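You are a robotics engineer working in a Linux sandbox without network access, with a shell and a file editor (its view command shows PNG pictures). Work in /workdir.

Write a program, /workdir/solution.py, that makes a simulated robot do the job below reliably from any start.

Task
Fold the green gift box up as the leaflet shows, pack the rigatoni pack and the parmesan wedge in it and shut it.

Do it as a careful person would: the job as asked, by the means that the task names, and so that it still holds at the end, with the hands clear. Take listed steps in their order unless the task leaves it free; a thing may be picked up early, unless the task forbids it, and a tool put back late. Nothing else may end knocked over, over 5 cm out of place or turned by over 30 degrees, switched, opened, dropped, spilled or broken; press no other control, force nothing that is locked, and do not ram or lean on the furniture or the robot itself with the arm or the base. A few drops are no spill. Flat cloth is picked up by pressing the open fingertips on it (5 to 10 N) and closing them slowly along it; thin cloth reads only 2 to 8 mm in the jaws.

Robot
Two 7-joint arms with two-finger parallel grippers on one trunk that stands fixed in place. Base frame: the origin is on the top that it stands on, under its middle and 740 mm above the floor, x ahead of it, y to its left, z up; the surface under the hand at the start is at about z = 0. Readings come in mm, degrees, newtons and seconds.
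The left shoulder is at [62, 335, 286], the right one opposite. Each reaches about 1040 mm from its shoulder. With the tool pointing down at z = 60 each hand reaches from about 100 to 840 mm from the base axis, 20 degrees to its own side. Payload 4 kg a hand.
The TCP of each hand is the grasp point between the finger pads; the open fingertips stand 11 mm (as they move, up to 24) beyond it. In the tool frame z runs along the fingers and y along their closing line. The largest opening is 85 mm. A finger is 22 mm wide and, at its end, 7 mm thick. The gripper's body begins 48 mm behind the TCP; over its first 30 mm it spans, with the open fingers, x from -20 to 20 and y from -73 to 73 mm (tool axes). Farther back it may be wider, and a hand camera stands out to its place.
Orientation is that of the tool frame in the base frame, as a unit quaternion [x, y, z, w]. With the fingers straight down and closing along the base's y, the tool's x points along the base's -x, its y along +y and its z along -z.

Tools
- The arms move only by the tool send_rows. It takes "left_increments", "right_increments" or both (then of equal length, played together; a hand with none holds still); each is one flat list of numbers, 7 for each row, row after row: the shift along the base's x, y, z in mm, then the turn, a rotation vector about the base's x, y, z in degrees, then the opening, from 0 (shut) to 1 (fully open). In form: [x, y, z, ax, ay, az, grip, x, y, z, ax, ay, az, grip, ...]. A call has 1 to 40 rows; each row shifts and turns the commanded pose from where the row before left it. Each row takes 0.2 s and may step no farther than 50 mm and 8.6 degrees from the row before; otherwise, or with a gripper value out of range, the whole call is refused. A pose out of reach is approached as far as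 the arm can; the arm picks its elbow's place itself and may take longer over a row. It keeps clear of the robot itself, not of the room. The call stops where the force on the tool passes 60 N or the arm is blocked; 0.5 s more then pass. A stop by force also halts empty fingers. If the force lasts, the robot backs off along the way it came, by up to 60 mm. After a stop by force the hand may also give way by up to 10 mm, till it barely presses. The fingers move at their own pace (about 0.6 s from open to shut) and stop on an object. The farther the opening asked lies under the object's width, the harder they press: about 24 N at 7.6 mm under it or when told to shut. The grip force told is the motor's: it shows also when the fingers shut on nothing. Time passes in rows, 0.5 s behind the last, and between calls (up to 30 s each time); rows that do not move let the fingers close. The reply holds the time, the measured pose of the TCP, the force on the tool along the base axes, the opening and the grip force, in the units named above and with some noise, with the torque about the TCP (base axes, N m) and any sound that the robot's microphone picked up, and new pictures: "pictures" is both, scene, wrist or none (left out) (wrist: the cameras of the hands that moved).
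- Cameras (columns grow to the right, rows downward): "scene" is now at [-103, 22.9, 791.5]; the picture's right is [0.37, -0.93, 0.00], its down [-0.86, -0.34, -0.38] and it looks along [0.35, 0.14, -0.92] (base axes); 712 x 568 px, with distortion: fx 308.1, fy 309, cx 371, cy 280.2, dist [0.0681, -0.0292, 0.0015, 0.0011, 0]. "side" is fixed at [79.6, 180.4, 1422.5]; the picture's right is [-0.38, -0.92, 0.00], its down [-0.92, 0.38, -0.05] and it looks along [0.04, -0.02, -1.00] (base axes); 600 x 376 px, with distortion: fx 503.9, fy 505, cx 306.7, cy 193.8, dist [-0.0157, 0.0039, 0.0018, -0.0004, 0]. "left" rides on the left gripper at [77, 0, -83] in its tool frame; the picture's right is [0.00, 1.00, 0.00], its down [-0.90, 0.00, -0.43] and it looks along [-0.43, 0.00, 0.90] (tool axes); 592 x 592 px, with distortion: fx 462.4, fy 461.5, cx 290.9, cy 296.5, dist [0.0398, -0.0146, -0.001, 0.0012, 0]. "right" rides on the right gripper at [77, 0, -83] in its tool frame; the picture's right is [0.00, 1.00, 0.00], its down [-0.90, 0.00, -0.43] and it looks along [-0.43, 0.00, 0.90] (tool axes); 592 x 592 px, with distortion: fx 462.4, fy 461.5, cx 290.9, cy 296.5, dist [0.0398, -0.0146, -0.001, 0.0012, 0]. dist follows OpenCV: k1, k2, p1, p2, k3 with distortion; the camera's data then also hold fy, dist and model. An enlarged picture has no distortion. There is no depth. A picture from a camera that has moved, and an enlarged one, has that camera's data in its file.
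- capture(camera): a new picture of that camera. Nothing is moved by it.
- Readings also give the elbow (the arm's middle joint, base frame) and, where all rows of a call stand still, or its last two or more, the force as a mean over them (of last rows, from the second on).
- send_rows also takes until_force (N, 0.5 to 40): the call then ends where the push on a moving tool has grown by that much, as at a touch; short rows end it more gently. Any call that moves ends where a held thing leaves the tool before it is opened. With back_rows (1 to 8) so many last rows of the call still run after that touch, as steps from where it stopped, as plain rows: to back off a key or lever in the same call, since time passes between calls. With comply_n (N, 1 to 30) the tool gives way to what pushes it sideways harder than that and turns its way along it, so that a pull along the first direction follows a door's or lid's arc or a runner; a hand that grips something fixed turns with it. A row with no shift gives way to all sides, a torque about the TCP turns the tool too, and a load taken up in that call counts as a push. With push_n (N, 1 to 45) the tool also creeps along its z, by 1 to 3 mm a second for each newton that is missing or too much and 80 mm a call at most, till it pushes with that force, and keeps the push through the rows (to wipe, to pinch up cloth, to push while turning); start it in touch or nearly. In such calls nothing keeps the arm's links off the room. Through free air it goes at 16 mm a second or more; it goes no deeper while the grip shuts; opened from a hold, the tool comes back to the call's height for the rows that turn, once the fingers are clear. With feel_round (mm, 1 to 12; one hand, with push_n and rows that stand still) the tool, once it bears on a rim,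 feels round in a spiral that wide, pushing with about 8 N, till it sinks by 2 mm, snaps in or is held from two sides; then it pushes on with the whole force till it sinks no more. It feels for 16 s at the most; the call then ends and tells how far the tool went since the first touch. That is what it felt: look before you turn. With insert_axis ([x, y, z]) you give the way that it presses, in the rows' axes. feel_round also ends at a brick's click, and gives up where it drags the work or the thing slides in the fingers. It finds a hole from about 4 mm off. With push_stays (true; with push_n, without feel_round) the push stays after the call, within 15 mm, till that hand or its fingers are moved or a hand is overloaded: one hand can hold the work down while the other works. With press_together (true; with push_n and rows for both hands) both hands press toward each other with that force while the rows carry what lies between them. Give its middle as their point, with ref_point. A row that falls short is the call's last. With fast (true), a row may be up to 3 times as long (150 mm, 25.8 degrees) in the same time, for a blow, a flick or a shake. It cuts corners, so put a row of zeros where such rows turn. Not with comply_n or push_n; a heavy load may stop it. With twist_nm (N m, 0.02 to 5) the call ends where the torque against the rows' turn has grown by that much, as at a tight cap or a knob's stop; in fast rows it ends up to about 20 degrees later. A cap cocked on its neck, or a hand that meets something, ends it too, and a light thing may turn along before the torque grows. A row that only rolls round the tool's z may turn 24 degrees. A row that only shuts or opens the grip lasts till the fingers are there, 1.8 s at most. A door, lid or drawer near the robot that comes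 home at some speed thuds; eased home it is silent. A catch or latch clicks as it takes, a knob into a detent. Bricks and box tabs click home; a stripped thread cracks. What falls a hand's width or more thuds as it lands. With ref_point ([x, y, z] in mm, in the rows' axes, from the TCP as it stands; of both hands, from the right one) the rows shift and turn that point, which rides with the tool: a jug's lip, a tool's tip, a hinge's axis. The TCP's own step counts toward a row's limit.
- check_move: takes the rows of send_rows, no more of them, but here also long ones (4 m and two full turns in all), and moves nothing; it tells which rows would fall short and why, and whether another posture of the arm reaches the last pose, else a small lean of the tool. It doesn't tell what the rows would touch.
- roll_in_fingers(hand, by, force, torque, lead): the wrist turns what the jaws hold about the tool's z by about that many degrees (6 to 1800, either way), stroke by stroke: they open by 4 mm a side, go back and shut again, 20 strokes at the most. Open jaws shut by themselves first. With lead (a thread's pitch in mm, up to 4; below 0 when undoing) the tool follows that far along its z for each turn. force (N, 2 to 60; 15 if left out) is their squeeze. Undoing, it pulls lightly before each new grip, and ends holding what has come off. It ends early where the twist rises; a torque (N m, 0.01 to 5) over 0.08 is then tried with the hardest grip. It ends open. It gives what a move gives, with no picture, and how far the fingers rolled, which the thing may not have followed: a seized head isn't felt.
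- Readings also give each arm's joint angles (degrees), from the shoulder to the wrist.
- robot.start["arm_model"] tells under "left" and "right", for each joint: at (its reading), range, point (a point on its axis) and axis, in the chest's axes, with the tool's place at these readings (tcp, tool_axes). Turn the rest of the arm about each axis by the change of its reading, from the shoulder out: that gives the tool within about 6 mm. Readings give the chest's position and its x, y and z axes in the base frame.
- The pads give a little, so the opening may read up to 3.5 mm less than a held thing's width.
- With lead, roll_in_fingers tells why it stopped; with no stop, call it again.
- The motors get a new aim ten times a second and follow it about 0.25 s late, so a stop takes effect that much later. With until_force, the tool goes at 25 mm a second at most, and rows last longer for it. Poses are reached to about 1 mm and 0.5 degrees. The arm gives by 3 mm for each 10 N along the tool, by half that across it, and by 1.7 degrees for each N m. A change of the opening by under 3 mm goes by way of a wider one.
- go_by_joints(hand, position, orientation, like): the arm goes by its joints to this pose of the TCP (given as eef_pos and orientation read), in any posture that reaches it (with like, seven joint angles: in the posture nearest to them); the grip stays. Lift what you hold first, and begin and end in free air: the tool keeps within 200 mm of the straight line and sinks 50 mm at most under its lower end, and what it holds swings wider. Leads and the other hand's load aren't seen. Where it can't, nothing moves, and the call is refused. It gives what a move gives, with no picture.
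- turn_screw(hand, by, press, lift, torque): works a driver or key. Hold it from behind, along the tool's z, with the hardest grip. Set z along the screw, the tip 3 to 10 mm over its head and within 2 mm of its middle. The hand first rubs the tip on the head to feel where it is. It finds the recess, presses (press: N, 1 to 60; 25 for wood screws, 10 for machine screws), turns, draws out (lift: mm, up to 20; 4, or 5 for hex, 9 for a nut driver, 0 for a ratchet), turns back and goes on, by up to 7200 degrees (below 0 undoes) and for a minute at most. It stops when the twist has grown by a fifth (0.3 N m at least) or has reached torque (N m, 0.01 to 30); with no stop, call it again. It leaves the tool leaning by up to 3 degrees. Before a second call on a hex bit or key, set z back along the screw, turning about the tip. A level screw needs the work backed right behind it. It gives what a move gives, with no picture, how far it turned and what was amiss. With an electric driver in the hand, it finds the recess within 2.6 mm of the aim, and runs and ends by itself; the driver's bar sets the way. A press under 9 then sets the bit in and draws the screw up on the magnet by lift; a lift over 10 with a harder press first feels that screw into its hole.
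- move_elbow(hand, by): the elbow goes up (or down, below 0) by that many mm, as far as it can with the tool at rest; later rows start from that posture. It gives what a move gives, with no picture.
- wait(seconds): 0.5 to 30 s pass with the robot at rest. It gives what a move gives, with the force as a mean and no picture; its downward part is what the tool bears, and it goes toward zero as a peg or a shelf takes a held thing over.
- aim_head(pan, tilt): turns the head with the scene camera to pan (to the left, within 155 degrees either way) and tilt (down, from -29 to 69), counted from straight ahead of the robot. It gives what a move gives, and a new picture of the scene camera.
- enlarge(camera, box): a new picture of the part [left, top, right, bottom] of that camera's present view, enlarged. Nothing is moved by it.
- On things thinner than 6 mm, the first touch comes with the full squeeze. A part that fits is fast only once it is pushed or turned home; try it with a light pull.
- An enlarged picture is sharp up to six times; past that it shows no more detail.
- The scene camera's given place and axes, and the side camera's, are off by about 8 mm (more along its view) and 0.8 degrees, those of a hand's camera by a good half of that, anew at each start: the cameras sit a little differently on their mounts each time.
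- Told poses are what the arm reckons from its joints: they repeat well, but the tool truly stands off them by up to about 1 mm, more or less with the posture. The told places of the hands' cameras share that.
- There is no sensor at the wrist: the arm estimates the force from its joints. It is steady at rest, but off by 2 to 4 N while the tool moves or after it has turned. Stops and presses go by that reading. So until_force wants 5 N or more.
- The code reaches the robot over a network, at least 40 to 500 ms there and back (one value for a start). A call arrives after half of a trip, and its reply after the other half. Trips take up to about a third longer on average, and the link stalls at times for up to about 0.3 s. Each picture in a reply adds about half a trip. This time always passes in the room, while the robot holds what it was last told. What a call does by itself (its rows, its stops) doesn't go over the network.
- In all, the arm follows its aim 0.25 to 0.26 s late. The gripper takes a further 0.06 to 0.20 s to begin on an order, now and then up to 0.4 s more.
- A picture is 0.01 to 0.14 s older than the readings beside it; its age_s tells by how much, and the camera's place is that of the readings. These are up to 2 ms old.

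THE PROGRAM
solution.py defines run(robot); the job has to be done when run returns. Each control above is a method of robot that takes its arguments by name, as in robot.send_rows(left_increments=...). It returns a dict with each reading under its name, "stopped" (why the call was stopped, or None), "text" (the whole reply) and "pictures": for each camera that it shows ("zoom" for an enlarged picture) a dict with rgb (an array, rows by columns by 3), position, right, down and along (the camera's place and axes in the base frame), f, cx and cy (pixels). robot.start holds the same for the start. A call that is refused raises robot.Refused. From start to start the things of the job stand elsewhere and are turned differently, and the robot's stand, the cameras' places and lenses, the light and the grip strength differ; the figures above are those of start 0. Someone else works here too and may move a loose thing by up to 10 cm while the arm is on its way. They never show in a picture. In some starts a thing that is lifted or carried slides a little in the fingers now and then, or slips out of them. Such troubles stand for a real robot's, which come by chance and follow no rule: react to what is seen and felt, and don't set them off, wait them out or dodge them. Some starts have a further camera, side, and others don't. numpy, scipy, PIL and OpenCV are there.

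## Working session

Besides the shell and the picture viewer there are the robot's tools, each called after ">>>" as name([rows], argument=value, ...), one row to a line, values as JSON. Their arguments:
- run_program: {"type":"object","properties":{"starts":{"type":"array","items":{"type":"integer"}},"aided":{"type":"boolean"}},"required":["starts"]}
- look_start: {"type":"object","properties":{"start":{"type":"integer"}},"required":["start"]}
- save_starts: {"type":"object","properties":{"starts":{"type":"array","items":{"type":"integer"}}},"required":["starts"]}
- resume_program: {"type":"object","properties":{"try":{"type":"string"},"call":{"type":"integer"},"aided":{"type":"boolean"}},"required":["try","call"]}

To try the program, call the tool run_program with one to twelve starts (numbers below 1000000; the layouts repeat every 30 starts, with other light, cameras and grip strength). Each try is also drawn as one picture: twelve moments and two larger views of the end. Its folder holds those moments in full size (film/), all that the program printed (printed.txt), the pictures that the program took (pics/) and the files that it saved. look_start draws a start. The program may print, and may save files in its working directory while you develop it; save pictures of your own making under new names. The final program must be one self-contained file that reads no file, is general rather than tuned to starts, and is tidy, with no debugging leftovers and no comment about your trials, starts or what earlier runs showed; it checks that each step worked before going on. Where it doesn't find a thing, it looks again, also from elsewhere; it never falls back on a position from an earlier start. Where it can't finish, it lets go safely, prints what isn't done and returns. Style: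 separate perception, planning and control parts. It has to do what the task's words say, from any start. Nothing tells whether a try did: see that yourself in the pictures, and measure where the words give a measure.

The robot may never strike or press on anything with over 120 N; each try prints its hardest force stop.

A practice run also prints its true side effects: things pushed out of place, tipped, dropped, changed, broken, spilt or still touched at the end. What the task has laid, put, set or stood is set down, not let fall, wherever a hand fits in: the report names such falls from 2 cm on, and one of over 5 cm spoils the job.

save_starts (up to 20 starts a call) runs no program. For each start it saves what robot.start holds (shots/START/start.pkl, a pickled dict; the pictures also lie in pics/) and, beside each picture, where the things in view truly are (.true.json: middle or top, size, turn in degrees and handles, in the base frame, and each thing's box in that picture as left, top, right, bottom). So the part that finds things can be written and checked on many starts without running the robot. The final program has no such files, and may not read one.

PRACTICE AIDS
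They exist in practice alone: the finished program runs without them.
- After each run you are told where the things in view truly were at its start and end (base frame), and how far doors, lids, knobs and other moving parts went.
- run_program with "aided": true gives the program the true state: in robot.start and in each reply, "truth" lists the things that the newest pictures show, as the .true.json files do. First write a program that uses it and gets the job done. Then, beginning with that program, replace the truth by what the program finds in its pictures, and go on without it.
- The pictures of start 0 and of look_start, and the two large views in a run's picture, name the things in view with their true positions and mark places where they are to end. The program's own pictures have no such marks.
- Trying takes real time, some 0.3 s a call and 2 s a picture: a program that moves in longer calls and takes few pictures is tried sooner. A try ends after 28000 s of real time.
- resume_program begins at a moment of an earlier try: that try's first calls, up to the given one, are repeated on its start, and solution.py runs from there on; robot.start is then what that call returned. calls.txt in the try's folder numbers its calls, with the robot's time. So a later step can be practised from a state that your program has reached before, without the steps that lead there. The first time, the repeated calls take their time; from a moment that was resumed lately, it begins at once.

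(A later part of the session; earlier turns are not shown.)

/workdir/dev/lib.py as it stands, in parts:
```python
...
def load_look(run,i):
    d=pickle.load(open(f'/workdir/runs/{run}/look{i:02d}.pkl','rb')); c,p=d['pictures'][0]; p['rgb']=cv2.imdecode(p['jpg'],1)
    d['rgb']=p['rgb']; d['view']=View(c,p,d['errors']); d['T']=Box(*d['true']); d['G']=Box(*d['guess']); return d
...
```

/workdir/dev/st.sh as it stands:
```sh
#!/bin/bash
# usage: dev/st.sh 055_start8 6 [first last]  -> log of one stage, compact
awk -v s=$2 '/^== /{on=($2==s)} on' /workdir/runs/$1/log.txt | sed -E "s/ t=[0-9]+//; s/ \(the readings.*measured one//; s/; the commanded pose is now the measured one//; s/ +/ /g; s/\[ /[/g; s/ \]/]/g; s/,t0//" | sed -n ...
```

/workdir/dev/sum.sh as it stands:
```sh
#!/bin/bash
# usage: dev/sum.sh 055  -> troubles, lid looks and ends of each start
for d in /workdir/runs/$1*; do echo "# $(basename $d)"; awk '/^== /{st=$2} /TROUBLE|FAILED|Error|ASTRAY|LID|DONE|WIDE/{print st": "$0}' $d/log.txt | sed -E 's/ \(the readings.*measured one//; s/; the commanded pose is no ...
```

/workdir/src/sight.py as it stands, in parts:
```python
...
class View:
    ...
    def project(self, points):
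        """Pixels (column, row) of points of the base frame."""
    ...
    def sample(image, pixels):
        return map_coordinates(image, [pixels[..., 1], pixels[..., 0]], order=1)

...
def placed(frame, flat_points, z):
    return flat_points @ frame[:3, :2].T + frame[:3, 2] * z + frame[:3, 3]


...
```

```bash
cd /workdir; ls runs/056_start8 runs/056_start8/film | head -40; grep -E "^ *! 16[689]|TROUBLE stopped" runs/056_start8/log.txt | cut -c1-420; cat dev/layouts.py | head -30; cat shots/8/pics/*scene.true.json | head -c 1500
```

```text
runs/056_start8:
calls.txt
film
film.png
log.txt
look00.pkl
look01.pkl
look02.pkl
look03.pkl
look04.pkl
look05.pkl
look06.pkl
look07.pkl
look08.pkl
look09.pkl
pics
printed.txt
solution.py
state00.pkl
state01.pkl
state02.pkl
state03.pkl
state04.pkl
state05.pkl
state06.pkl

runs/056_start8/film:
00_0s.png
01_27s.png
02_37s.png
03_58s.png
04_83s.png
05_115s.png
06_140s.png
07_177s.png
08_222s.png
09_277s.png
10_323s.png
11_379s.png
   ! 166 send_rows the right forearm leant on something, up to 35 N stopped in row 2 (right hand): the arm was blocked (forearm on something outside); the commanded pose is now the measured one
TROUBLE stopped in row 2 (right hand): the arm was blocked (forearm on something outside); the commanded pose is now the measured one t=373 |l e=[0. 0. 0.] F=[0 0 1] w=0.0 q=[  36   35  -12  128    8   22 -113] ey=194 |r e=[0. 0. 0.] F=[ 0 -2  0] w=4.3 q=[ 18  44 -10  83  -9  87  65] ey=-246 | 216.0,-83.1,-1.2,t1 
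   ! 168 send_rows the right forearm leant on something, up to 57 N hardest press of base, trunk or arm so far: 57 N stopped in row 4 (right hand): the arm was blocked (forearm on something outside); the commanded pose is now the measured one
TROUBLE stopped in row 4 (right hand): the arm was blocked (forearm on something outside); the commanded pose is now the measured one t=378 |l e=[0. 0. 0.] F=[ 1  1 -2] w=13.9 q=[  30    9  -16  111   -1   65 -105] ey=302 |r e=[0. 0. 0.] F=[ 0 -2 -1] w=16.8 q=[ 18  44 -10  83  -9  88  65] ey=-247 | 202.8,-83.4,-0.4,t0 B43 L20 T-4
   ! 169 send_rows the right forearm leant on something, up to 51 N hardest press of base, trunk or arm so far: 57 N stopped in row 4 (right hand): the arm was blocked (forearm on something outside); the commanded pose is now the measured one
import json,glob,numpy as np
def layout(n):
    T={}
    for f in sorted(glob.glob(f'/workdir/shots/{n}/pics/*.true.json')):
        for t in json.load(open(f))['things']: T[t['name']]=t
    w=lambda a:(a+180)%360-180
    g=lambda k,o=0:(T[k]['centre'][0],T[k]['centre'][1],w(T[k]['yaw']+o)) if k in T else (np.nan,)*3
    return dict(box=g('green gift box',90),rig=g('rigatoni pack'),parm=g('parmesan wedge'),leaf=g('leaflet',90))
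if __name__=='__main__':
    for n in range(30):
        L=layout(n); b=L['box']; r=L['rig']; p=L['parm']; l=L['leaf']
        T=(b[0]+277.6*np.cos(np.radians(b[2])),b[1]+277.6*np.sin(np.radians(b[2])))
        print(n,'box %d %d %d'%b,'T %d %d'%T,'| rig %.0f %.0f %.0f'%r,'d%.0f'%np.hypot(r[0]-62,r[1]-335),'| parm %.0f %.0f %.0f'%p,'d%.0f'%np.hypot(p[0]-62,p[1]+335),'| leaf %.0f %.0f %.0f'%(l[0]-96.5,l[1],l[2]))
{"time_s": 0.0, "things": [{"name": "green gift box", "centre": [38.0, 162.0, 2.0], "size": [176.0, 108.0, 3.0], "yaw": -101.0, "tilt": 0, "foot_top_z": [0.0, 3.0], "box": [279, 336, 364, 411]}, {"name": "rigatoni pack", "centre": [193.0, 416.0, 10.0], "size": [110.0, 54.0, 19.0], "yaw": 119.0, "tilt": 0, "foot_top_z": [0.0, 19.0], "box": [243, 277, 273, 300]}, {"name": "green gift box inside", "top": [41.0, 162.0, 3.0], "size": [132.0, 81.0], "yaw": -101.0}, {"name": "parmesan wedge", "centre": [143.0, -113.0, 9.0], "size": [94.0, 44.0, 18.0], "yaw": -157.0, "tilt": 0, "foot_top_z": [0.0, 18.0], "box": [428, 336, 449, 377]}, {"name": "leaflet", "centre": [466.0, 205.0, 133.0], "size": [420.0, 193.0, 265.0], "yaw": -88.0, "tilt": 0, "foot_top_z": [0.0, 265.0], "box": [269, 130, 442, 268]}, {"name": "green gift box tuck flap", "centre": [282.0, 113.0, 2.0], "handles": [[302.0, 109.0, 2.0]], "moves": "turns", "axis": [-0.2, -0.98, 0.0], "pivot": [255.0, 118.0, 2.0], "now": -0.0, "shut_open": [90.0, 0.0], "box": [339, 272, 393, 306]}, {"name": "green gift box lid", "centre": [204.0, 129.0, 2.0], "moves": "turns", "axis": [-0.2, -0.98, 0.0], "pivot": [152.0, 139.0, 2.0], "now": -0.0, "shut_open": [90.0, 0.0], "box": [319, 284, 389, 342]}, {"name": "green gift box right lid wing", "centre": [184.0, 31.0, 2.0], "handles": [[190.0, 6.0, 2.0]], "moves": "turns", "axis":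 [-0.98, 0.2, 0.0], "pivot": [187.0, 54.0, 2.0], "now": 0.0, "shut_open": [90.0, 0.0], "box": [372, 310, 403, 342]},
```

View /workdir/runs/056_start8/film/11_379s.png

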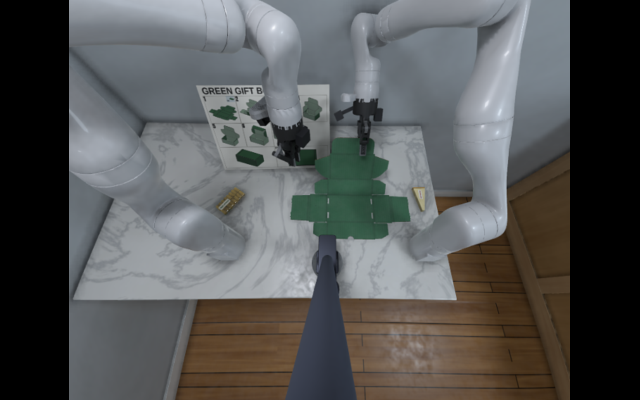

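```bash
cd /workdir; python3 dev/layouts.py | cut -c1-120; ls shots/8/pics
```

```text
0 box 137 143 -29 T 379 8 | rig 251 497 -178 d249 | parm 159 -188 -145 d176 | leaf 404 77 3
1 box 120 131 -10 T 393 82 | rig 305 305 -30 d245 | parm 346 -131 -43 d350 | leaf 410 148 2
2 box 78 164 22 T 335 267 | rig 286 429 54 d243 | parm 264 -80 -147 d325 | leaf 404 176 0
3 box 109 151 -5 T 385 126 | rig 300 367 -123 d240 | parm 379 -241 117 d331 | leaf 406 109 3
4 box 136 -31 0 T 413 -31 | rig 317 268 -164 d264 | parm 370 -218 100 d329 | leaf 424 35 2
5 box 108 -162 14 T 377 -94 | rig 198 126 94 d249 | parm 285 -415 -40 d237 | leaf 406 -150 7
6 box 67 163 -32 T 302 15 | rig 323 267 166 d270 | parm 299 -153 -101 d299 | leaf 416 99 3
7 box 80 157 -1 T 357 152 | rig 180 429 73 d151 | parm 362 -162 -107 d346 | leaf 422 221 -1
8 box 38 162 -11 T 310 109 | rig 193 416 119 d154 | parm 143 -113 -157 d236 | leaf 370 205 2
9 box 107 -149 4 T 383 -129 | rig 154 175 -40 d185 | parm 382 -307 172 d321 | leaf 412 30 -3
10 box 47 159 5 T 323 183 | rig 186 439 18 d162 | parm 281 -80 -31 d336 | leaf 376 143 2
11 box 126 158 28 T 371 288 | rig 398 475 -42 d364 | parm 177 -127 35 d238 | leaf 408 92 -8
12 box 128 131 -18 T 392 45 | rig 298 370 -100 d239 | parm 367 -130 98 d367 | leaf 408 181 1
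13 box 123 89 3 T 400 103 | rig 312 318 -93 d251 | parm 240 -366 -131 d181 | leaf 408 54 2
14 box 102 167 -36 T 326 3 | rig 324 333 -68 d262 | parm 221 -122 177 d266 | leaf 410 81 7
15 box 145 161 -35 T 372 1 | rig 391 250 -79 d340 | parm 159 -95 110 d259 | leaf 414 -94 -2
16 box 136 -46 -7 T 411 -79 | rig 283 262 167 d233 | parm 338 -267 -98 d284 | leaf 434 18 1
17 box 103 -149 6 T 379 -119 | rig 184 210 -173 d175 | parm 286 -342 -35 d224 | leaf 410 0 5
18 box 110 -117 2 T 387 -107 | rig 177 226 -142 d158 | parm 292 -472 -169 d268 | leaf 422 -194 -2
19 box 141 154 -25 T 392 36 | rig 230 464 98 d212 | parm 148 -103 -172 d247 | leaf 434 205 1
20 box 35 166 27 T 282 292 | rig 206 456 115 d188 | parm 304 -52 -62 d372 | leaf 376 250 1
21 box 152 156 31 T 389 298 | rig 409 495 40 d382 | parm 381 -88 97 d403 | leaf 430 166 -1
22 box 135 137 -18 T 399 51 | rig 195 451 -147 d176 | parm 144 -143 147 d209 | leaf 436 152 0
23 box 62 170 16 T 328 246 | rig 354 444 5 d312 | parm 312 -145 -100 d314 | leaf 424 135 -1
24 box 48 167 32 T 283 314 | rig 318 478 77 d293 | parm 306 -4 88 d411 | leaf 372 176 5
25 box 118 -140 14 T 387 -72 | rig 265 148 104 d276 | parm 322 -323 74 d260 | leaf 418 -27 -2
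26 box 65 -173 4 T 341 -153 | rig 395 155 17 d379 | parm 262 -402 26 d211 | leaf 408 -201 5
27 box 152 -148 34 T 382 7 | rig 256 202 121 d235 | parm 401 -357 -98 d340 | leaf 420 34 3
28 box 91 -164 14 T 360 -96 | rig 400 57 -6 d438 | parm 254 -401 -39 d203 | leaf 434 -246 1
29 box 100 176 8 T 374 214 | rig 367 356 12 d306 | parm 275 -83 1 d330 | leaf 420 63 2
000_left.json
000_left.png
000_left.true.json
000_right.json
000_right.png
000_right.true.json
000_scene.json
000_scene.png
000_scene.true.json
000_side.json
000_side.png
000_side.true.json
```

```bash
cd /workdir; cp -r src /tmp/src_ctx9; dev/sum.sh 056 | grep -E "^#|left" | grep -v TROUBLE | cut -c1-60 | paste -sd' ' | sed 's/ # /\n# /g; s/WIDE //g; s/left elbow //g; s/wrist //g'; dev/st.sh 056_start20 11 | cut -c1-170 | head -60
```

```text
# 056_start0 : 1 290 494 12: 269 388 190 12: 278 491 212 13: 294 355 505
# 056_start18 1: 12 318 389 11: 226 385 209 11: 229 387 198
# 056_start20 : 1 371 584 4: 91 453 629 4: 93 502 595 4: 95 534 578
# 056_start24 : 1 313 486 3: 66 386 201 11: 265 494 211 13: 321 348 439
# 056_start26
# 056_start27 11: 236 481 201 11: 237 492 208 11: 272 479 213 11: 306 493 198
# 056_start28
# 056_start5 11: 224 387 204
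# 056_start8 : 1 396 601
# 056_start9 11: 246 389 196
== 11 roll the left wall call 265
 LOOK 19 call 273 true 297.1 -59.9 -0.0 err -0.3 0.2 -0.1 share 0.97 L -24/-23
 RIM front 88.0 0.82
hold |r e=[0.7 0.2 13.4] F=[-5 -4 34] w=10.5 q=[26 34 -13 135 -5 6 -122] ey=-234 | 297.2,-60.0,-0.1 B84 lEb86
 LOOK 20 call 279 true 297.2 -60.0 -0.1 err -0.3 0.2 0.0 share 0.84
inner table 0.5 felt 64.4 held True |l e=[-0.5 4.6 0.3] F=[5 11 1] w=10.1 | 297.0,-60.0,0.0 lS15 lI17
I free |l e=[-0.5 0.3 -0.] F=[4 0 -2] w=10.1 q=[35 20 5 135 -6 24 65] ey=249 | 297.0,-59.9,0.0 lS0 lI27
over |l e=[0.5 1.2 0.7] F=[2 -2 2] w=46.4 | 297.0,-59.9,0.0 lEf89 lEb89 lO88 lS11 lI74
pinch |l e=[0.7 -0.8 1.1] F=[3 -4 2] w=12.0 | 297.0,-59.9,0.0 lO90 lS53 lI123
 ! 291 send_rows stopped in row 1 (left hand): the held thing left the tool
astride |l e=[-3.1 1.4 0.5] F=[-6 6 4] w=11.5 q=[68 41 -13 132 91 42 12] ey=77 | 300.6,-57.7,1.5 lS55 lI122
hooked |r e=[-0.5 -0.2 -0.1] F=[-1 0 3] w=85.3 q=[22 12 -12 116 -6 43 -120] ey=-304 | 303.1,-60.6,1.4 L-14 T15 lS58
 ! 295 send_rows heard: click, click stopped in row 4 (left hand): the held thing left the tool
press 7 |l e=[-0.1 -0.4 6.3] F=[1 1 19] w=9.7 | 302.9,-60.5,1.2,t1 B86 L-16 lS81 lI99
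 LOOK 21 call 300 true 303.1 -58.8 1.4 err -0.2 1.1 -0.2 share 0.74 L -17/-19
```

```bash
cd /workdir; for s in 5 26; do dev/st.sh 056_start$s 11 | cut -c1-200 | head -12;  done; dev/st.sh 056_start9 11 | cut -c1-170 | head -20;  dev/st.sh 056_start0 12 | cut -c1-170 | head -24; dev/st.sh 056_start0 11 | cut -c1-170 | head -24
```

```text
== 11 roll the left wall call 208
hold |r e=[0.1 0.4 13.4] F=[-5 -1 36] w=10.8 q=[28 34 -13 135 -4 6 -125] ey=-227 | 293.2,-53.7,-0.2 B87 lEb87
 LOOK 15 call 214 true 293.2 -53.7 -0.2 err 0.4 -1.1 0.2 share 0.84
inner table 0.2 felt 66.0 held True |l e=[-0.2 4.8 -0.] F=[6 9 2] w=10.4 | 293.3,-53.7,-0.2 lS15 lI17
I free |l e=[-0. -0.2 0.5] F=[6 0 0] w=10.4 q=[35 20 5 136 -6 24 66] ey=252 | 293.7,-53.9,-0.2 lS0 lI27
 ! 222 send_rows the left upper arm leant on something, up to 38 N hardest press of base, trunk or arm so far: 38 N stopped in row 16 (left hand): the arm was blocked (upper arm on something
TROUBLE stopped in row 16 (left hand): the arm was blocked (upper arm on something outside) |l e=[0. 0. 0.] F=[3 3 1] w=50.8 q=[-9 35 -46 131 -4 17 153] ey=376 |r e=[0. 0. 0.] F=[-1 1 4] w=9
 ! 223 send_rows the left upper arm leant on something, up to 27 N hardest press of base, trunk or arm so far: 38 N stopped in row 5 (left hand): the arm was blocked (upper arm on something 
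TROUBLE stopped in row 5 (left hand): the arm was blocked (upper arm on something outside) |l e=[0. 0. 0.] F=[1 3 -1] w=64.8 q=[-10 33 -48 129 -4 20 152] ey=376 |r e=[0. 0. 0.] F=[-1 1 1] w=
 ! 224 send_rows the left upper arm leant on something, up to 28 N hardest press of base, trunk or arm so far: 38 N stopped in row 5 (left hand): the arm was blocked (upper arm on something 
 WIDE 224 left elbow 387 wrist 204
TROUBLE stopped in row 5 (left hand): the arm was blocked (upper arm on something outside) |l e=[0. 0. 0.] F=[2 -1 0] w=78.8 q=[-13 31 -51 128 -5 24 153] ey=387 |r e=[0. 0. 0.] F=[0 1 1] w=9
== 11 roll the left wall call 219
hold |r e=[0.4 0.3 13.1] F=[-6 0 34] w=10.4 q=[27 34 -13 135 -3 6 -125] ey=-230 | 296.7,-53.6,-0.3 B86 lEb88
 LOOK 15 call 225 true 296.7 -53.6 -0.3 err 0.3 -1.4 -0.1 share 0.84
inner table 0.5 felt 65.6 held True |l e=[-1. 4.6 0.4] F=[2 9 2] w=9.7 | 296.6,-53.6,-0.3 lS15 lI18
I free |l e=[-0.4 -0.1 0.1] F=[1 0 -1] w=9.7 q=[28 20 -3 135 0 24 59] ey=266 | 296.7,-53.7,-0.4 lS0 lI28
 ! 233 send_rows the left upper arm leant on something, up to 83 N hardest press of base, trunk or arm so far: 79 N stopped in row 14 (left hand): the arm was blocked (upper arm on something
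TROUBLE stopped in row 14 (left hand): the arm was blocked (upper arm on something outside) |l e=[0. 0. 0.] F=[0 3 0] w=44.4 q=[-12 34 -48 130 6 22 144] ey=385 |r e=[0. 0. 0.] F=[-3 1 2] w=9
 ! 234 send_rows the left upper arm leant on something, up to 47 N hardest press of base, trunk or arm so far: 79 N stopped in row 4 (left hand): the arm was blocked (upper arm on something 
TROUBLE stopped in row 4 (left hand): the arm was blocked (upper arm on something outside) |l e=[0. 0. 0.] F=[0 0 0] w=58.0 q=[-12 34 -49 129 6 22 144] ey=385 |r e=[0. 0. 0.] F=[-3 2 6] w=9.
 ! 235 send_rows the left upper arm leant on something, up to 49 N hardest press of base, trunk or arm so far: 79 N stopped in row 4 (left hand): the arm was blocked (upper arm on something 
TROUBLE stopped in row 4 (left hand): the arm was blocked (upper arm on something outside) |l e=[0. 0. 0.] F=[0 0 -1] w=72.0 q=[-12 34 -50 129 6 24 144] ey=386 |r e=[0. 0. 0.] F=[-2 2 0] w=9
FAILED
== 11 roll the left wall call 231
hold |r e=[1.3 0.4 13.4] F=[-3 -6 37] w=10.9 q=[28 34 -12 135 -9 6 -119] ey=-227 | 295.0,-54.0,0.0 B86 lEb87
 LOOK 16 call 237 true 295.0 -54.0 0.0 err 0.0 -0.0 -0.1 share 0.83
inner table 0.5 felt 64.0 held True |l e=[0. 4.1 1.] F=[1 9 0] w=10.4 | 295.0,-54.3,0.0 lS14 lI18
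I free |l e=[0.2 -0.1 0.5] F=[-1 -1 -2] w=10.4 q=[29 20 -3 135 0 24 58] ey=264 | 294.9,-54.3,0.0 lS0 lI28
 WIDE 246 left elbow 389 wrist 196
over |l e=[0.9 -0.4 0.9] F=[3 0 1] w=46.4 | 295.0,-54.3,0.0 lEf89 lEb89 lO89 lS12 lI72
pinch |l e=[1.3 -1.6 -0.2] F=[1 -5 -1] w=12.1 | 295.0,-53.9,0.0 lS52 lI124
 ! 249 send_rows stopped in row 1 (left hand): the held thing left the tool
astride |l e=[-2.7 0.1 1.4] F=[-7 3 4] w=11.2 q=[78 40 0 134 93 34 10] ey=69 | 297.7,-53.5,1.6 lS55 lI122
hooked |r e=[-0.1 -0.5 -0.3] F=[2 -2 0] w=85.2 q=[25 10 -11 117 -5 44 -122] ey=-304 | 299.7,-53.8,1.7 L-12 T18 lS58 lI120
 ! 253 send_rows stopped in row 4 (left hand): the held thing left the tool
press 7 |l e=[-0.7 -0.2 7.5] F=[-3 3 26] w=9.5 | 297.7,-54.3,0.5,t1 B87 L-16 lS69 lI111
 ! 255 send_rows heard: click, click stopped in row 1 (left hand): the held thing left the tool
press 3 |l e=[-0.3 -2.7 9.3] F=[-3 0 30] w=9.5 | 298.2,-56.6,1.0,t2 lS89 lI91
 LOOK 17 call 260 true 299.9 -53.3 0.5 err 0.2 1.2 0.1 share 0.80 L -15/-18
== 12 roll the left wall call 247
 LOOK 18 call 255 true 299.0 -60.0 0.0 err -0.2 -0.8 0.2 share 0.73 L -13/-16
 RIM front 88.0 0.83
hold |r e=[1.2 -0.3 13.5] F=[-1 -2 36] w=10.8 q=[26 34 -13 135 -7 6 -119] ey=-235 | 298.9,-59.8,-0.0 L-16
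 LOOK 19 call 261 true 298.9 -59.8 -0.0 err -0.7 -0.6 0.0 share 0.73
inner table 0.2 felt 65.2 held True |l e=[-0.6 3.7 0.8] F=[1 7 4] w=9.6 | 298.7,-59.5,0.3 lS16 lI18 rS84
I free |l e=[-0.3 -0. 0.8] F=[0 -2 -1] w=10.0 q=[23 21 -10 134 7 24 51] ey=276 | 298.8,-59.6,0.3 lS4 lI27
 WIDE 269 left elbow 388 wrist 190
over |l e=[0.7 1. 0.9] F=[1 -1 1] w=46.4 | 299.0,-59.3,0.1 lEf90 lEb90 lO90 lS16 lI66
pinch |l e=[0.6 -1.1 1.3] F=[-1 -1 3] w=14.4 | 299.0,-59.4,0.1 lS45 lI127
astride |l e=[-3.7 0.1 0.2] F=[-7 0 3] w=12.4 q=[49 49 -40 131 94 62 13] ey=97 | 300.0,-59.2,-0.6 lS52 lI123
hooked |r e=[1.6 -0.2 1.7] F=[1 -1 3] w=85.2 q=[21 7 -16 119 -5 45 -124] ey=-317 | 304.3,-59.5,0.3 L-22 T47 lS55 lI122
 ! 275 send_rows heard: click, click
press 7 |l e=[0.3 0.8 6.5] F=[-2 5 17] w=10.0 | 304.9,-59.2,0.7,t1 L-20 T16 lS80 lI99
 WIDE 278 left elbow 491 wrist 212
 LOOK 20 call 279 true 307.1 -60.0 2.0 err 0.3 -1.3 0.4 share 0.61 L -17/-19
== 11 roll the right wall call 221
hold |l e=[0.2 -0.1 13.3] F=[-3 2 34] w=10.8 q=[26 34 -14 135 -4 6 -124] ey=232 | 299.0,54.7,0.1 B84 rEb86
 LOOK 16 call 227 true 299.0 54.7 0.1 err -0.5 0.3 0.0 share 0.82
inner table 0.3 felt 64.9 held True |r e=[0.3 -4.8 0.2] F=[1 -10 3] w=10.4 | 299.0,54.7,0.0 rS14 rI18
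I free |r e=[-0.1 -0.4 -0.1] F=[0 -2 1] w=10.4 q=[34 20 5 135 -6 24 66] ey=-252 | 298.9,54.9,-0.0 rS0 rI29
 WIDE 235 right elbow -387 wrist -196
over |r e=[1.6 0.4 0.9] F=[2 -1 4] w=46.8 | 299.0,54.8,0.0 rEf89 rEb89 rO89 rS12 rI71
pinch |r e=[1.4 1.2 0.2] F=[4 3 2] w=13.2 | 299.0,54.5,-0.1 rS48 rI125
astride |r e=[-1.7 0.5 -0.2] F=[-9 0 2] w=12.0 q=[50 48 -38 133 95 60 12] ey=-98 | 301.0,54.5,0.7 rS54 rI122
hooked |l e=[0.7 0.5 0.1] F=[0 -1 1] w=85.2 q=[19 10 -17 117 -4 44 -124] ey=312 | 303.0,54.2,0.7 B86 L-11 T16
press 7 |r e=[1.2 -0.8 8.2] F=[-4 -4 24] w=10.4 | 303.2,54.0,0.5,t1 rS67 rI112
 ! 242 send_rows stopped in row 1 (right hand): the held thing left the tool
 ! 243 send_rows heard: click, click
press 3 |r e=[1.2 0.3 9.9] F=[-2 -4 28] w=10.4 | 303.0,54.8,1.1,t1 B88 L-14 rS86 rI95
 WIDE 246 right elbow -480 wrist -212
 LOOK 17 call 247 true 306.0 55.7 0.3 err -0.5 -0.4 0.0 share 0.80 L -12/-15
```

```bash
cd /workdir; dev/st.sh 056_start20 12 | cut -c1-230 | head -12; dev/st.sh 056_start27 11 | cut -c1-170 | head -44
```

```text
== 12 roll the right wall call 300
 LOOK 22 call 308 true 298.0 59.0 0.0 err -0.5 1.4 0.2 share 0.81 L -18/-20
 RIM front 88.0 0.85
hold |l e=[-0.3 0.2 13.5] F=[-1 4 33] w=10.5 q=[26 34 -14 135 -4 6 -123] ey=235 | 297.7,59.0,0.3 L-20 rO0
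 LOOK 23 call 314 true 297.7 59.0 0.3 err -0.5 1.2 0.1 share 0.76
 ! 316 send_rows stopped in row 2 (right hand): the force on the tool passed its limit at 60 N (the readings are from after the stop); the commanded pose is now the me
TROUBLE stopped in row 2 (right hand): the force on the tool passed its limit at 60 N |l e=[0. 0. 0.] F=[4 3 1] w=9.7 q=[26 33 -13 135 -4 6 -123] ey=234 |r e=[0. 0. 0.] F=[-2 -1 1] w=10.1 q=
 LOOK 24 call 325 true 298.0 59.0 0.0 err -0.8 1.7 0.1 share 0.79 rO -0/0 rS -4/0 rI 8/0
hold |l e=[0.7 -0. 13.5] F=[0 6 33] w=9.7 q=[26 34 -13 135 -6 6 -120] ey=234 | 297.7,59.0,0.3 
 LOOK 25 call 331 true 297.7 59.0 0.3 err -0.7 1.4 -0.1 share 0.77
inner table 0.3 felt 65.4 held True |r e=[-0.4 -3.9 1.1] F=[2 -9 3] w=10.1 | 297.7,59.0,0.2 rS15 rI18
I free |r e=[-0.2 -0.1 0.3] F=[-2 -1 1] w=10.1 q=[30 21 -1 135 -2 24 60] ey=-260 | 297.8,59.0,0.3 rS2 rI27
== 11 roll the left wall call 211
hold |r e=[1.1 0.1 13.5] F=[-1 -4 35] w=10.3 q=[27 34 -13 135 -4 6 -124] ey=-231 | 294.7,-54.9,-0.2 B85 lEb89
 LOOK 15 call 217 true 294.7 -54.9 -0.2 err 0.9 -0.8 -0.2 share 0.83
inner table 0.4 felt 65.2 held True |l e=[-0.2 4.8 0.3] F=[2 13 2] w=9.1 | 294.7,-55.0,-0.2 lS14 lI17
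I free |l e=[-0.1 -0.1 0.4] F=[2 1 0] w=9.1 q=[34 20 5 135 -6 24 66] ey=252 | 294.8,-54.9,-0.3 lS0 lI28
over |l e=[1. 0.7 0.7] F=[3 1 2] w=46.7 | 294.9,-54.9,-0.2 lEf89 lO89 lS12 lI72
pinch |l e=[1.5 -0.7 0.3] F=[2 -2 1] w=12.5 | 294.9,-54.8,-0.2 lS51 lI124
astride |l e=[-0.7 0.1 0.3] F=[-6 0 1] w=11.8 q=[47 51 -44 132 95 66 12] ey=99 | 296.3,-54.8,-1.0 lS55 lI122
hooked |r e=[0.5 0.1 0.2] F=[5 -1 0] w=85.1 q=[21 10 -16 117 -4 44 -123] ey=-310 | 299.9,-55.2,0.5 L-12 T19 lS57
press 7 |l e=[1.5 1.8 8.9] F=[-4 2 22] w=9.5 | 300.0,-54.4,0.6,t1 lS62 lI117
 ! 232 send_rows heard: click, click stopped in row 1 (left hand): the held thing left the tool
press 3 |l e=[1.3 -1.5 9.7] F=[2 1 24] w=9.9 | 299.0,-57.1,-0.5 B87 L-15 lS88 lI93
 ! 236 send_rows the left upper arm leant on something, up to 49 N hardest press of base, trunk or arm so far: 47 N stopped in row 6 (left hand): the arm was blocked (upp
 WIDE 236 left elbow 481 wrist 201
TROUBLE stopped in row 6 (left hand): the arm was blocked (upper arm on something outside) |l e=[0. 0. 0.] F=[-2 -1 0] w=30.0 q=[-47 28 -105 123 32 67 106] ey=481 |r e=[0
 ! 237 send_rows the left upper arm leant on something, up to 17 N hardest press of base, trunk or arm so far: 47 N
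 WIDE 237 left elbow 492 wrist 208
 ! 238 send_rows the left upper arm leant on something, up to 15 N hardest press of base, trunk or arm so far: 47 N
 ! 239 go_by_joints the left upper arm leant on something, up to 24 N hardest press of base, trunk or arm so far: 47 N
 ! 240 send_rows hardest press of base, trunk or arm so far: 47 N
 ! 241 go_by_joints hardest press of base, trunk or arm so far: 47 N
 ! 242 send_rows hardest press of base, trunk or arm so far: 47 N
 LOOK 16 call 243 true 298.9 -55.5 -0.7 err 0.2 -1.5 0.1 share 0.69 lO 87/90 lS 80/87 lI 100/93
 ! 244 send_rows hardest press of base, trunk or arm so far: 47 N
 ! 245 go_by_joints hardest press of base, trunk or arm so far: 47 N
 ! 246 go_by_joints hardest press of base, trunk or arm so far: 47 N
 ! 247 send_rows hardest press of base, trunk or arm so far: 47 N
 ! 248 send_rows hardest press of base, trunk or arm so far: 47 N
hold |r e=[1.2 -0.3 13.6] F=[0 -2 36] w=9.9 q=[26 34 -13 135 -4 6 -123] ey=-233 | 298.9,-55.4,-0.7 
 LOOK 17 call 249 true 298.9 -55.4 -0.7 err 0.2 -1.6 0.2 share 0.58
 ! 250 send_rows hardest press of base, trunk or arm so far: 47 N
 ! 251 send_rows hardest press of base, trunk or arm so far: 47 N
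over |l e=[-0.4 0.1 0.5] F=[2 -1 0] w=46.0 | 299.0,-55.5,-0.7 
 ! 252 send_rows hardest press of base, trunk or arm so far: 47 N
 ! 253 send_rows hardest press of base, trunk or arm so far: 47 N
pinch |l e=[0. 0.8 0.6] F=[2 3 2] w=10.6 | 299.1,-55.4,-0.5 lS84 lI95
 ! 254 send_rows hardest press of base, trunk or arm so far: 47 N
astride |l e=[-0.7 1.1 0.] F=[-2 2 -2] w=11.0 q=[50 49 -39 132 95 62 12] ey=96 | 299.1,-55.4,-0.5 lS80 lI99
 ! 255 send_rows hardest press of base, trunk or arm so far: 47 N
 ! 256 send_rows hardest press of base, trunk or arm so far: 47 N
hooked |r e=[-0. -0.1 0.9] F=[3 0 0] w=84.7 q=[20 10 -16 117 -4 44 -123] ey=-310 | 300.9,-57.8,-0.0 L-15
 ! 257 send_rows hardest press of base, trunk or arm so far: 47 N
press 7 |l e=[0.3 -0.1 6.7] F=[-1 3 20] w=9.9 | 299.0,-57.1,-1.2 lI101
 ! 258 send_rows hardest press of base, trunk or arm so far: 47 N
```

```bash
cd /workdir; cat dev/lib.py; for s in 24 20 9 0; do echo "# $s"; dev/st.sh 056_start$s 13 | grep LOOK | tail -1;  dev/st.sh 056_start$s 14 | grep LOOK | tail -1; done
```

```text
import numpy as np, cv2, pickle, sys, glob, os
G={}; exec(compile(''.join(open(f'/workdir/src/{n}.py').read() for n in ('head','control','model','sight','plan') if os.path.exists(f'/workdir/src/{n}.py')),'all','exec'),G)
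globals().update({k:v for k,v in G.items() if not k.startswith('__')})
np.set_printoptions(precision=2,suppress=True,linewidth=200)
def overlay(view,rgb,box,reach=3,sc=1):
    im=cv2.resize(np.ascontiguousarray(rgb[...,::-1]),None,fx=sc,fy=sc,interpolation=cv2.INTER_CUBIC); im=(255*(im/255.)**0.7).astype(np.uint8)
    for f in view.faces(box).values(): cv2.polylines(im,[np.round(((view.project(f)+.5)*sc-.5)*8).astype(np.int32)],True,(255,0,255),1,cv2.LINE_AA,3)
    o=Outline(view,box,reach); m=o.misses(box.frames())
    for p,e in zip(o.seen,m): cv2.circle(im,tuple(np.round(((p+.5)*sc-.5)*8).astype(int)),12,(0,255,255) if abs(e)<1.2 else (0,0,255),-1,cv2.LINE_AA,3)
    return im
def load_look(run,i):
    d=pickle.load(open(f'/workdir/runs/{run}/look{i:02d}.pkl','rb')); c,p=d['pictures'][0]; p['rgb']=cv2.imdecode(p['jpg'],1)
    d['rgb']=p['rgb']; d['view']=View(c,p,d['errors']); d['T']=Box(*d['true']); d['G']=Box(*d['guess']); return d
def tiles(ims,cols,out='/tmp/m.png',w=440):
    ims=[cv2.resize(i,(w,int(w*.9)),interpolation=cv2.INTER_AREA) for i in ims]; ims+=[ims[0]*0]*(-len(ims)%cols)
    cv2.imwrite(out,np.vstack([np.hstack(ims[i:i+cols]) for i in range(0,len(ims),cols)]))
# 24
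 LOOK 25 call 336 true 283.4 -1.4 -0.3 err -0.8 0.6 -0.1 share 0.76 L -21/-18
# 20
 LOOK 29 call 380 true 290.4 -1.6 0.3 err -1.1 0.5 0.4 share 0.68 L -19/-20
 LOOK 31 call 400 true 290.4 -1.6 0.3 err -1.1 0.5 0.4 share 0.68 L -19/-20
# 9
 LOOK 23 call 324 true 304.0 -0.0 -1.3 err 0.4 0.7 0.1 share 0.72 L -16/-17
 LOOK 25 call 344 true 305.0 0.2 -1.3 err 0.1 0.7 -0.0 share 0.72 L -16/-19
# 0
 LOOK 23 call 309 true 304.0 0.4 1.3 err -0.5 -0.2 0.2 share 0.78 L -16/-19
 LOOK 26 call 346 true 304.0 0.4 1.3 err -0.5 -0.2 0.2 share 0.80 L -16/-18
```

```bash
cd /workdir; cat > /tmp/f.py <<'E'
import sys; sys.path.insert(0,'/workdir/dev')
from lib import *
ims=[]
for r,i in (('056_start24',25),('056_start20',29),('056_start20',31),('056_start9',23),('056_start9',25),('056_start0',23),('056_start0',26)):
    d=load_look(r,i); v=d['view']; b=d['T']
    u,w=np.meshgrid(np.arange(-55.0,56.0,.5),np.arange(-85.0,86.0,.5))
    P=np.dstack([b.placed(np.dstack([u,w])),np.full(u.shape,35.)]); px=v.project(P)
    rgb=np.dstack([v.sample(d['rgb'][...,k].astype(float),px) for k in range(3)])
    m=np.dstack([v.sample(v.pale,px)*255,v.sample(v.yellow-v.pale,px)*255,0*u])
    ims.append(np.vstack([rgb[...,::-1],m]).clip(0,255).astype(np.uint8))
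    print(r,i,m[...,0].sum()/255/4,m[...,1].sum()/255/4)
cv2.imwrite('/tmp/m.png',np.hstack(ims))
E
python3 /tmp/f.py
```

```text
056_start24 25 1777.0922405330346 2301.226958512262
056_start20 29 725.9948191032033 3772.074606410746
056_start20 31 3236.6047068637286 1776.780389916579
056_start9 23 1159.230141892704 3306.030513147701
056_start9 25 3217.4681938210206 2076.596426673131
056_start0 23 818.6830461329397 3590.49015805989
056_start0 26 3092.0002396724185 1933.2826554352162
```

View /tmp/m.png

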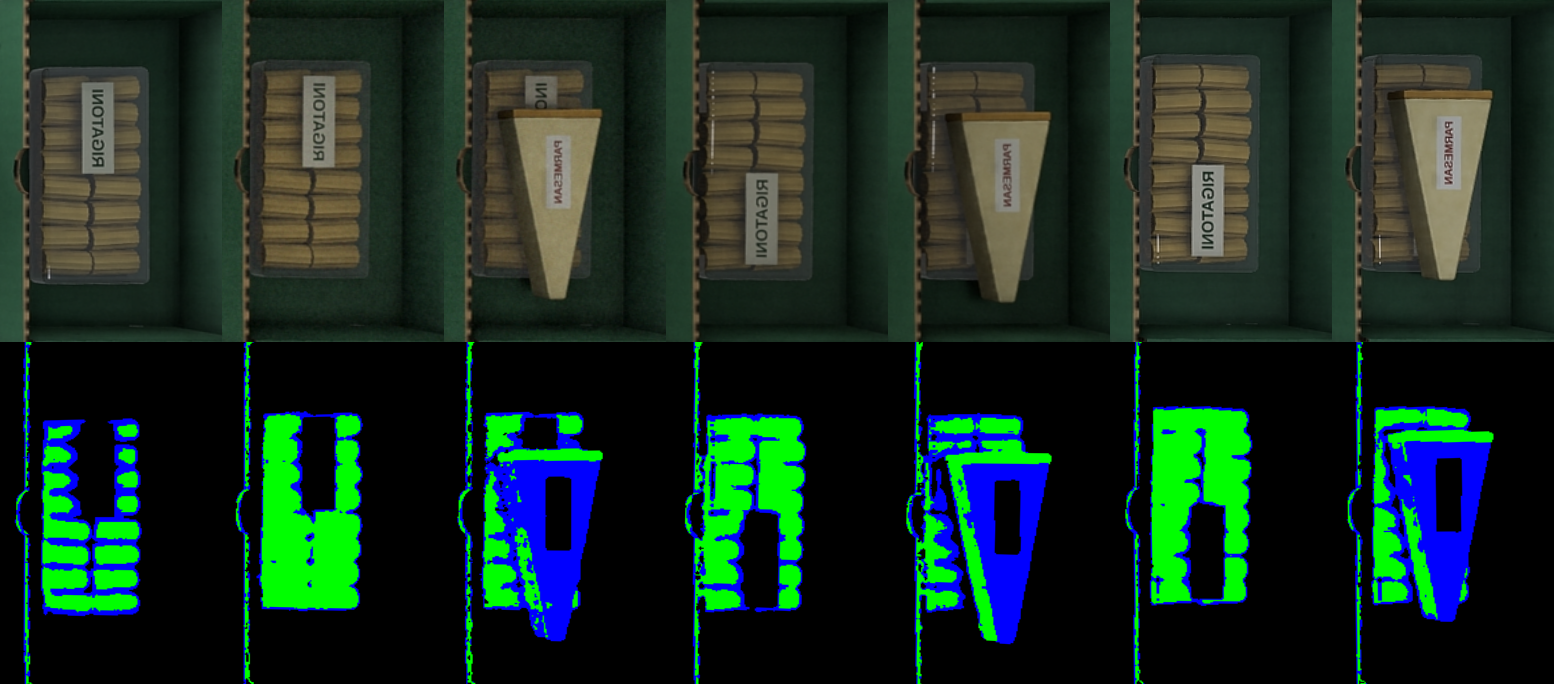

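```bash
cd /workdir; cat dev/dry.py; ls dev; cat dev/cloud.py | head -60
```

```text
"""Offline dry run: python3 dev/dry.py  (runs solution.py against a kinematic stand-in)"""
import sys, runpy, numpy as np
sys.path.insert(0, '/workdir/dev')
from kin import fk, ik, AM
from scipy.spatial.transform import Rotation as Rot
def reach(g): return np.sqrt(57.15**2-(g/2-5.3)**2)-33.2
def spheres(g):
    S=[]; r=reach(g); h=g/2
    for sy in (1,-1):
        for x in (-7.7,0,7.7):
            S+= [(x,sy*(h+3.3),r-3.3,3.3)]
        for x in (-4,4):
            for s in (14,23,32): S+=[(x,sy*(h+7.2),r-s,7.3)]
        a=np.array([h+20,r-47]); b=np.array([47+h*0.1,-62])
        for t in (0,.33,.66,1):
            p=a+(b-a)*t; S+=[(0,sy*p[0],p[1],14)]
        S+=[(0,sy*22,-68,20)]
    S+=[(0,0,-68,20),(0,0,-112,40),(0,0,-140,41),(0,0,-175,45),(0,0,-210,45),(0,0,-245,45),(0,0,-278,45)]
    S+=[(77,0,-92,16),(70,0,-112,16),(50,0,-125,14)]
    S+=[(52,y,-170,18) for y in (-28,0,28)]
    return np.array(S,float)
def body(hand,q,p,R,g):
    S=spheres(g); W=np.c_[S[:,:3]@R.T+p,S[:,3]]
    _,_,P,Ax=fk(hand,q)
    arm=[(*(P[5]+Ax[5]*d),42) for d in (-25,25)]
    for a,b,r in ((P[3],P[5],44),(P[1],P[3],48)):
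        arm+=[(*(a+(b-a)*t),r) for t in np.linspace(0,1,10)]
    return np.vstack([W,arm]),len(W)
def boxdist(P,lo,hi):
    d=np.maximum(lo-P,P-hi); return np.linalg.norm(np.maximum(d,0),axis=1)+np.minimum(d.max(1),0)
def post(S):
    r=np.hypot(S[:,0],S[:,1])
    foot=np.hypot(np.maximum(r-50,0),np.maximum(S[:,2]-95,0))
    return (np.minimum.reduce([r-25,foot,boxdist(S[:,:3],np.array([-30,-22,95]),np.array([52,22,135]))])-S[:,3]).min()
def leaflet(S,foot):
    d=S[:,[0,2]]-[foot,0]; w=np.array([np.sin(np.radians(27)),np.cos(np.radians(27))]); t=np.clip(d@w,0,297)
    return (np.linalg.norm(d-t[:,None]*w,axis=1)-S[:,3]).min()
def carddist(S,box,G,skip):
    import cv2
    out={}
    for n,M in box.frames().items():
        if any(k in n for k in skip): continue
        L=(S[:,:3]-M[:3,3])@M[:3,:3]; poly=G['OUTLINES'][n].astype(np.float32)
        d=np.array([max(0,-cv2.pointPolygonTest(poly,(float(a),float(b)),True)) for a,b in L[:,:2]])
        out[n]=(np.hypot(d,np.maximum(np.abs(L[:,2]-1.5)-1.5,0))-S[:,3]).min()
    return out
class Dry:
    class Refused(Exception): pass
    def __init__(s,G,foot,quiet=False):
        s.G=G; s.foot=foot; s.p={}; s.R={}; s.g={}; s.q={}; s.t=0; s.n=0; s.log=[]; s.card=None
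        for side,h in G['HAND'].items():
            pose=G["station"](side,90.); s.p[h]=G['tcp_of'](pose); s.R[h]=G['tool_axes'](pose); s.g[h]=85.
            s.q[h]=ik(h,[26.0, -1.0, 0.0, 124.0, 0.0, 57.0, -116.0],s.p[h],s.R[h],60)[0]
        s.start=s.reply(); s.reset()
    def reset(s): s.m=dict(hands=999,post=999,leaf=999,table=999); s.j={h:[0,0,0,0] for h in s.p}
    def report(s,tag):
        o=(' '.join(f'{k} {v:.0f}' for k,v in s.m.items() if v<25)+' '+' '.join(f'{h[0]}:J4 {j[0]:.0f} J6 {j[1]:.0f} J7 {j[2]:.0f}'+(f' MISS {j[3]:.0f}' if j[3]>1 else '') for h,j in s.j.items() if j[0]>138 or j[1]>105 or j[2]>150 or j[3]>1)); s.reset()
        if o.strip(): print(f'  [{tag}]',o)
    def reply(s):
        r=dict(time=s.t,stopped=None,text='',pictures={'scene':None})
        for h in s.p:
            r.update({h+'_eef_pos':s.p[h].tolist(),h+'_orientation':Rot.from_matrix(s.R[h]).as_quat().tolist(),h+'_contact_force':[0,0,0],h+'_grip_width':round(s.g[h],1),h+'_joint angles':s.q[h].tolist()})
        return r
    def check(s):
        B={h:body(h,s.q[h],s.p[h],s.R[h],s.g[h]) for h in s.p}
        a,b=B['left'][0],B['right'][0]
        s.m['hands']=min(s.m['hands'],(np.linalg.norm(a[:,None,:3]-b[None,:,:3],axis=2)-a[:,None,3]-b[None,:,3]).min())
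        for h,(S,n) in B.items():
            s.m['post']=min(s.m['post'],post(S)); s.m['leaf']=min(s.m['leaf'],leaflet(S,s.foot))
            if s.G['EXPECT'][1] is not None and h in s.moving:
                for k,d in carddist(S[:n],s.G['EXPECT'][0],s.G,s.G['EXPECT'][1]).items():
                    if d<8: k=h[0]+'>'+s.G['SHORT'].get(k,k); s.m[k]=min(s.m.get(k,99),d)
            big=S[S[:,3]>10]; s.m['table']=min(s.m['table'],(big[:,2]-big[:,3]).min()+15)
    def send_rows(s,**k):
        rows={h:np.reshape(k[h+'_increments'],(-1,7)) for h in s.p if h+'_increments' in k}
        s.moving=list(rows)
        for i in range(len(next(iter(rows.values())))):
            for h,r in rows.items():
                r=r[i]; assert np.linalg.norm(r[:3])<=50 and np.linalg.norm(r[3:6])<=8.6,r
                s.p[h]=s.p[h]+r[:3]; s.R[h]=Rot.from_rotvec(r[3:6],degrees=True).as_matrix()@s.R[h]; s.g[h]=r[6]*85
                s.q[h],e,ea,_=ik(h,s.q[h],s.p[h],s.R[h],12); q=s.q[h]
                s.j[h]=np.maximum(s.j[h],[abs(q[3]),abs(q[5]),abs(q[6]),e+ea*3])
            s.check(); s.t+=.2
        s.t+=.6; return s.reply()
    def wait(s,seconds): s.t+=seconds; return s.reply()
    def move_elbow(s,hand,by):
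        for _ in range(60):
            q=s.q[hand]; _,_,P,Ax=fk(hand,q); tp=s.p[hand]
            J=np.vstack([np.cross(Ax,tp-P).T/300,Ax.T]); n=np.linalg.svd(J)[2][-1]
            c=[ik(hand,q+d*n,tp,s.R[hand],5) for d in (-3,0,3)]
            s.q[hand]=max(c,key=lambda r:r[3][3][2]-100*r[1])[0]
        return s.reply()
    def capture(s,**k): return s.reply()
    def aim_head(s,**k): return s.reply()
    def go_by_joints(s,hand,position,orientation,like):
        s.p[hand]=np.array(position); s.R[hand]=Rot.from_quat(orientation).as_matrix(); s.q[hand]=ik(hand,like,s.p[hand],s.R[hand],60)[0]; return s.reply()
if __name__=='__main__':
    import re
    src=re.sub(r'if .*:  # dry','if True:',open('/workdir/solution.py').read()).replace('raise Trouble(','_ = Trouble(')
    G={}; exec(compile(src,'solution.py','exec'),G); G['ARGS']=[float(a) for a in sys.argv[2:]]
    foot=float(sys.argv[1]) if len(sys.argv)>1 else 424.5
    robot=Dry(G,foot); G['DRY']=robot; G['FOOT']=foot
    G['show']=lambda h,tag='',*a,**k: robot.report(tag); G['snap']=lambda *a,**k:None
    G['true_box']=lambda reply: G['EXPECT'][0]
    G['run'](robot); print('time',round(robot.t))
cam.py
cloud.py
dry.py
geo.py
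kin.py
last.sh
layouts.py
lib.py
m.png
m2.png
mk.sh
mont.py
ov0.png
ov1.png
ov2.png
ov3.png
ov4.png
overview.py
src_bak_047
st.sh
sum.sh
t1.py
t2.py
t3.py
truth.py
xlib.py
"""Point-cloud hand model for contact design."""
import numpy as np, cv2
G={}; exec(''.join(open(f'/workdir/src/{n}.py').read() for n in ('head','control','model','plan')),G)
globals().update({k:v for k,v in G.items() if not k.startswith('__')})
def prism(x,y0a,y0b,d0,y1a,y1b,d1,s=2.5):
    P=[]
    n=max(2,int(abs(d1-d0)/s)+1)
    for i,t in enumerate(np.linspace(0,1,n)):
        a,b,d=y0a+(y1a-y0a)*t,y0b+(y1b-y0b)*t,d0+(d1-d0)*t
        ys=np.linspace(a,b,max(2,int((b-a)/s)+1)); xs=np.linspace(-x,x,int(2*x/s)+1)
        P+=[(u,y,d) for u in xs for y in ys if i in (0,n-1) or abs(u)==x or y in (a,b)]
    return P
_C={}
def cloud(gap):
    """points (x,y,depth from tip)"""
    g=round(gap)
    if g not in _C:
        h=g/2; k=finger_reach(g)-23.7
        P=prism(11,h,h+6.5,0,h,h+6.5,7)+prism(11,h,h+14.5,7,h,h+14.5,37)+prism(13.5,h+3,h+16,37,h+8,h+33,51)+prism(13.5,h+8,h+33,51,35,61+h*.15,88+k)+prism(19.5,h+7,h+18,39,7,18,100+k)
        P+=prism(20,0,45,76+k,0,61,102+k,4)
        P=np.array(P); P=np.vstack([P,P*[1,-1,1]])
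        R=[(r*np.cos(a),r*np.sin(a),d+k) for d,r in [(102,38),(110,40),(120,40),(135,40),(150,41),(170,43),(190,45),(215,45),(240,45)] for a in np.linspace(0,6.28,40)]
        R+=[(x,y,d+k) for x in (62,77,92) for y in (-20,0,20) for d in (103,120,135)]+[(70,y,d+k) for y in (-45,0,45) for d in (180,205)]
        _C[g]=np.vstack([P,R])
    return _C[g]
def world(pose):
    C=cloud(pose[6]); return pose[:3]+(C*[1,1,-1])@tool_axes(pose).T, C
def inside(poly,L):
    d=np.full(len(L),1e9); ins=np.zeros(len(L),bool)
    for a,b in zip(poly,np.roll(poly,-1,0)):
        t=np.clip((L-a)@(b-a)/((b-a)@(b-a)),0,1); d=np.minimum(d,np.linalg.norm(L-a-t[:,None]*(b-a),axis=1))
        ins^=((a[1]>L[:,1])!=(b[1]>L[:,1]))&(L[:,0]<(b[0]-a[0])*(L[:,1]-a[1])/(b[1]-a[1]+1e-12)+a[0])
    return np.where(ins,0,d)
def dist(W,box,name):
    M=box.frames()[name]; L=(W-M[:3,3])@M[:3,:3]
    d=inside(OUTLINES[name],L[:,:2]); n=np.abs(L[:,2]-1.5)-1.5
    return np.where(d>0,np.hypot(d,np.maximum(n,0)),n),L
def report(pose,box,touch=None,lim=8):
    W,C=world(pose); o=''
    for n in OUTLINES:
        d,L=dist(W,box,n)
        if n==touch:
            m=(inside(OUTLINES[n],L[:,:2])==0)&(L[:,2]<16); 
            if m.any():
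                i=np.flatnonzero(m)[L[m,2].argmax()]; o=f'pen {L[i,2]:.1f} at uv({L[i,0]:.0f},{L[i,1]:.0f}) depth {C[i,2]:.0f} link {d[C[:,2]>37.5].min():.0f};'+o
        elif d.min()<lim: o+=f' {n} {d.min():.0f}@{C[d.argmin(),2]:.0f}'
    if W[:,2].min()<3: o+=f' table {W[:,2].min():.0f}'
    return o
def wrist(pose,side): return np.linalg.norm(pose[:3]-tool_axes(pose)[:,2]*333-shoulder(side))
```

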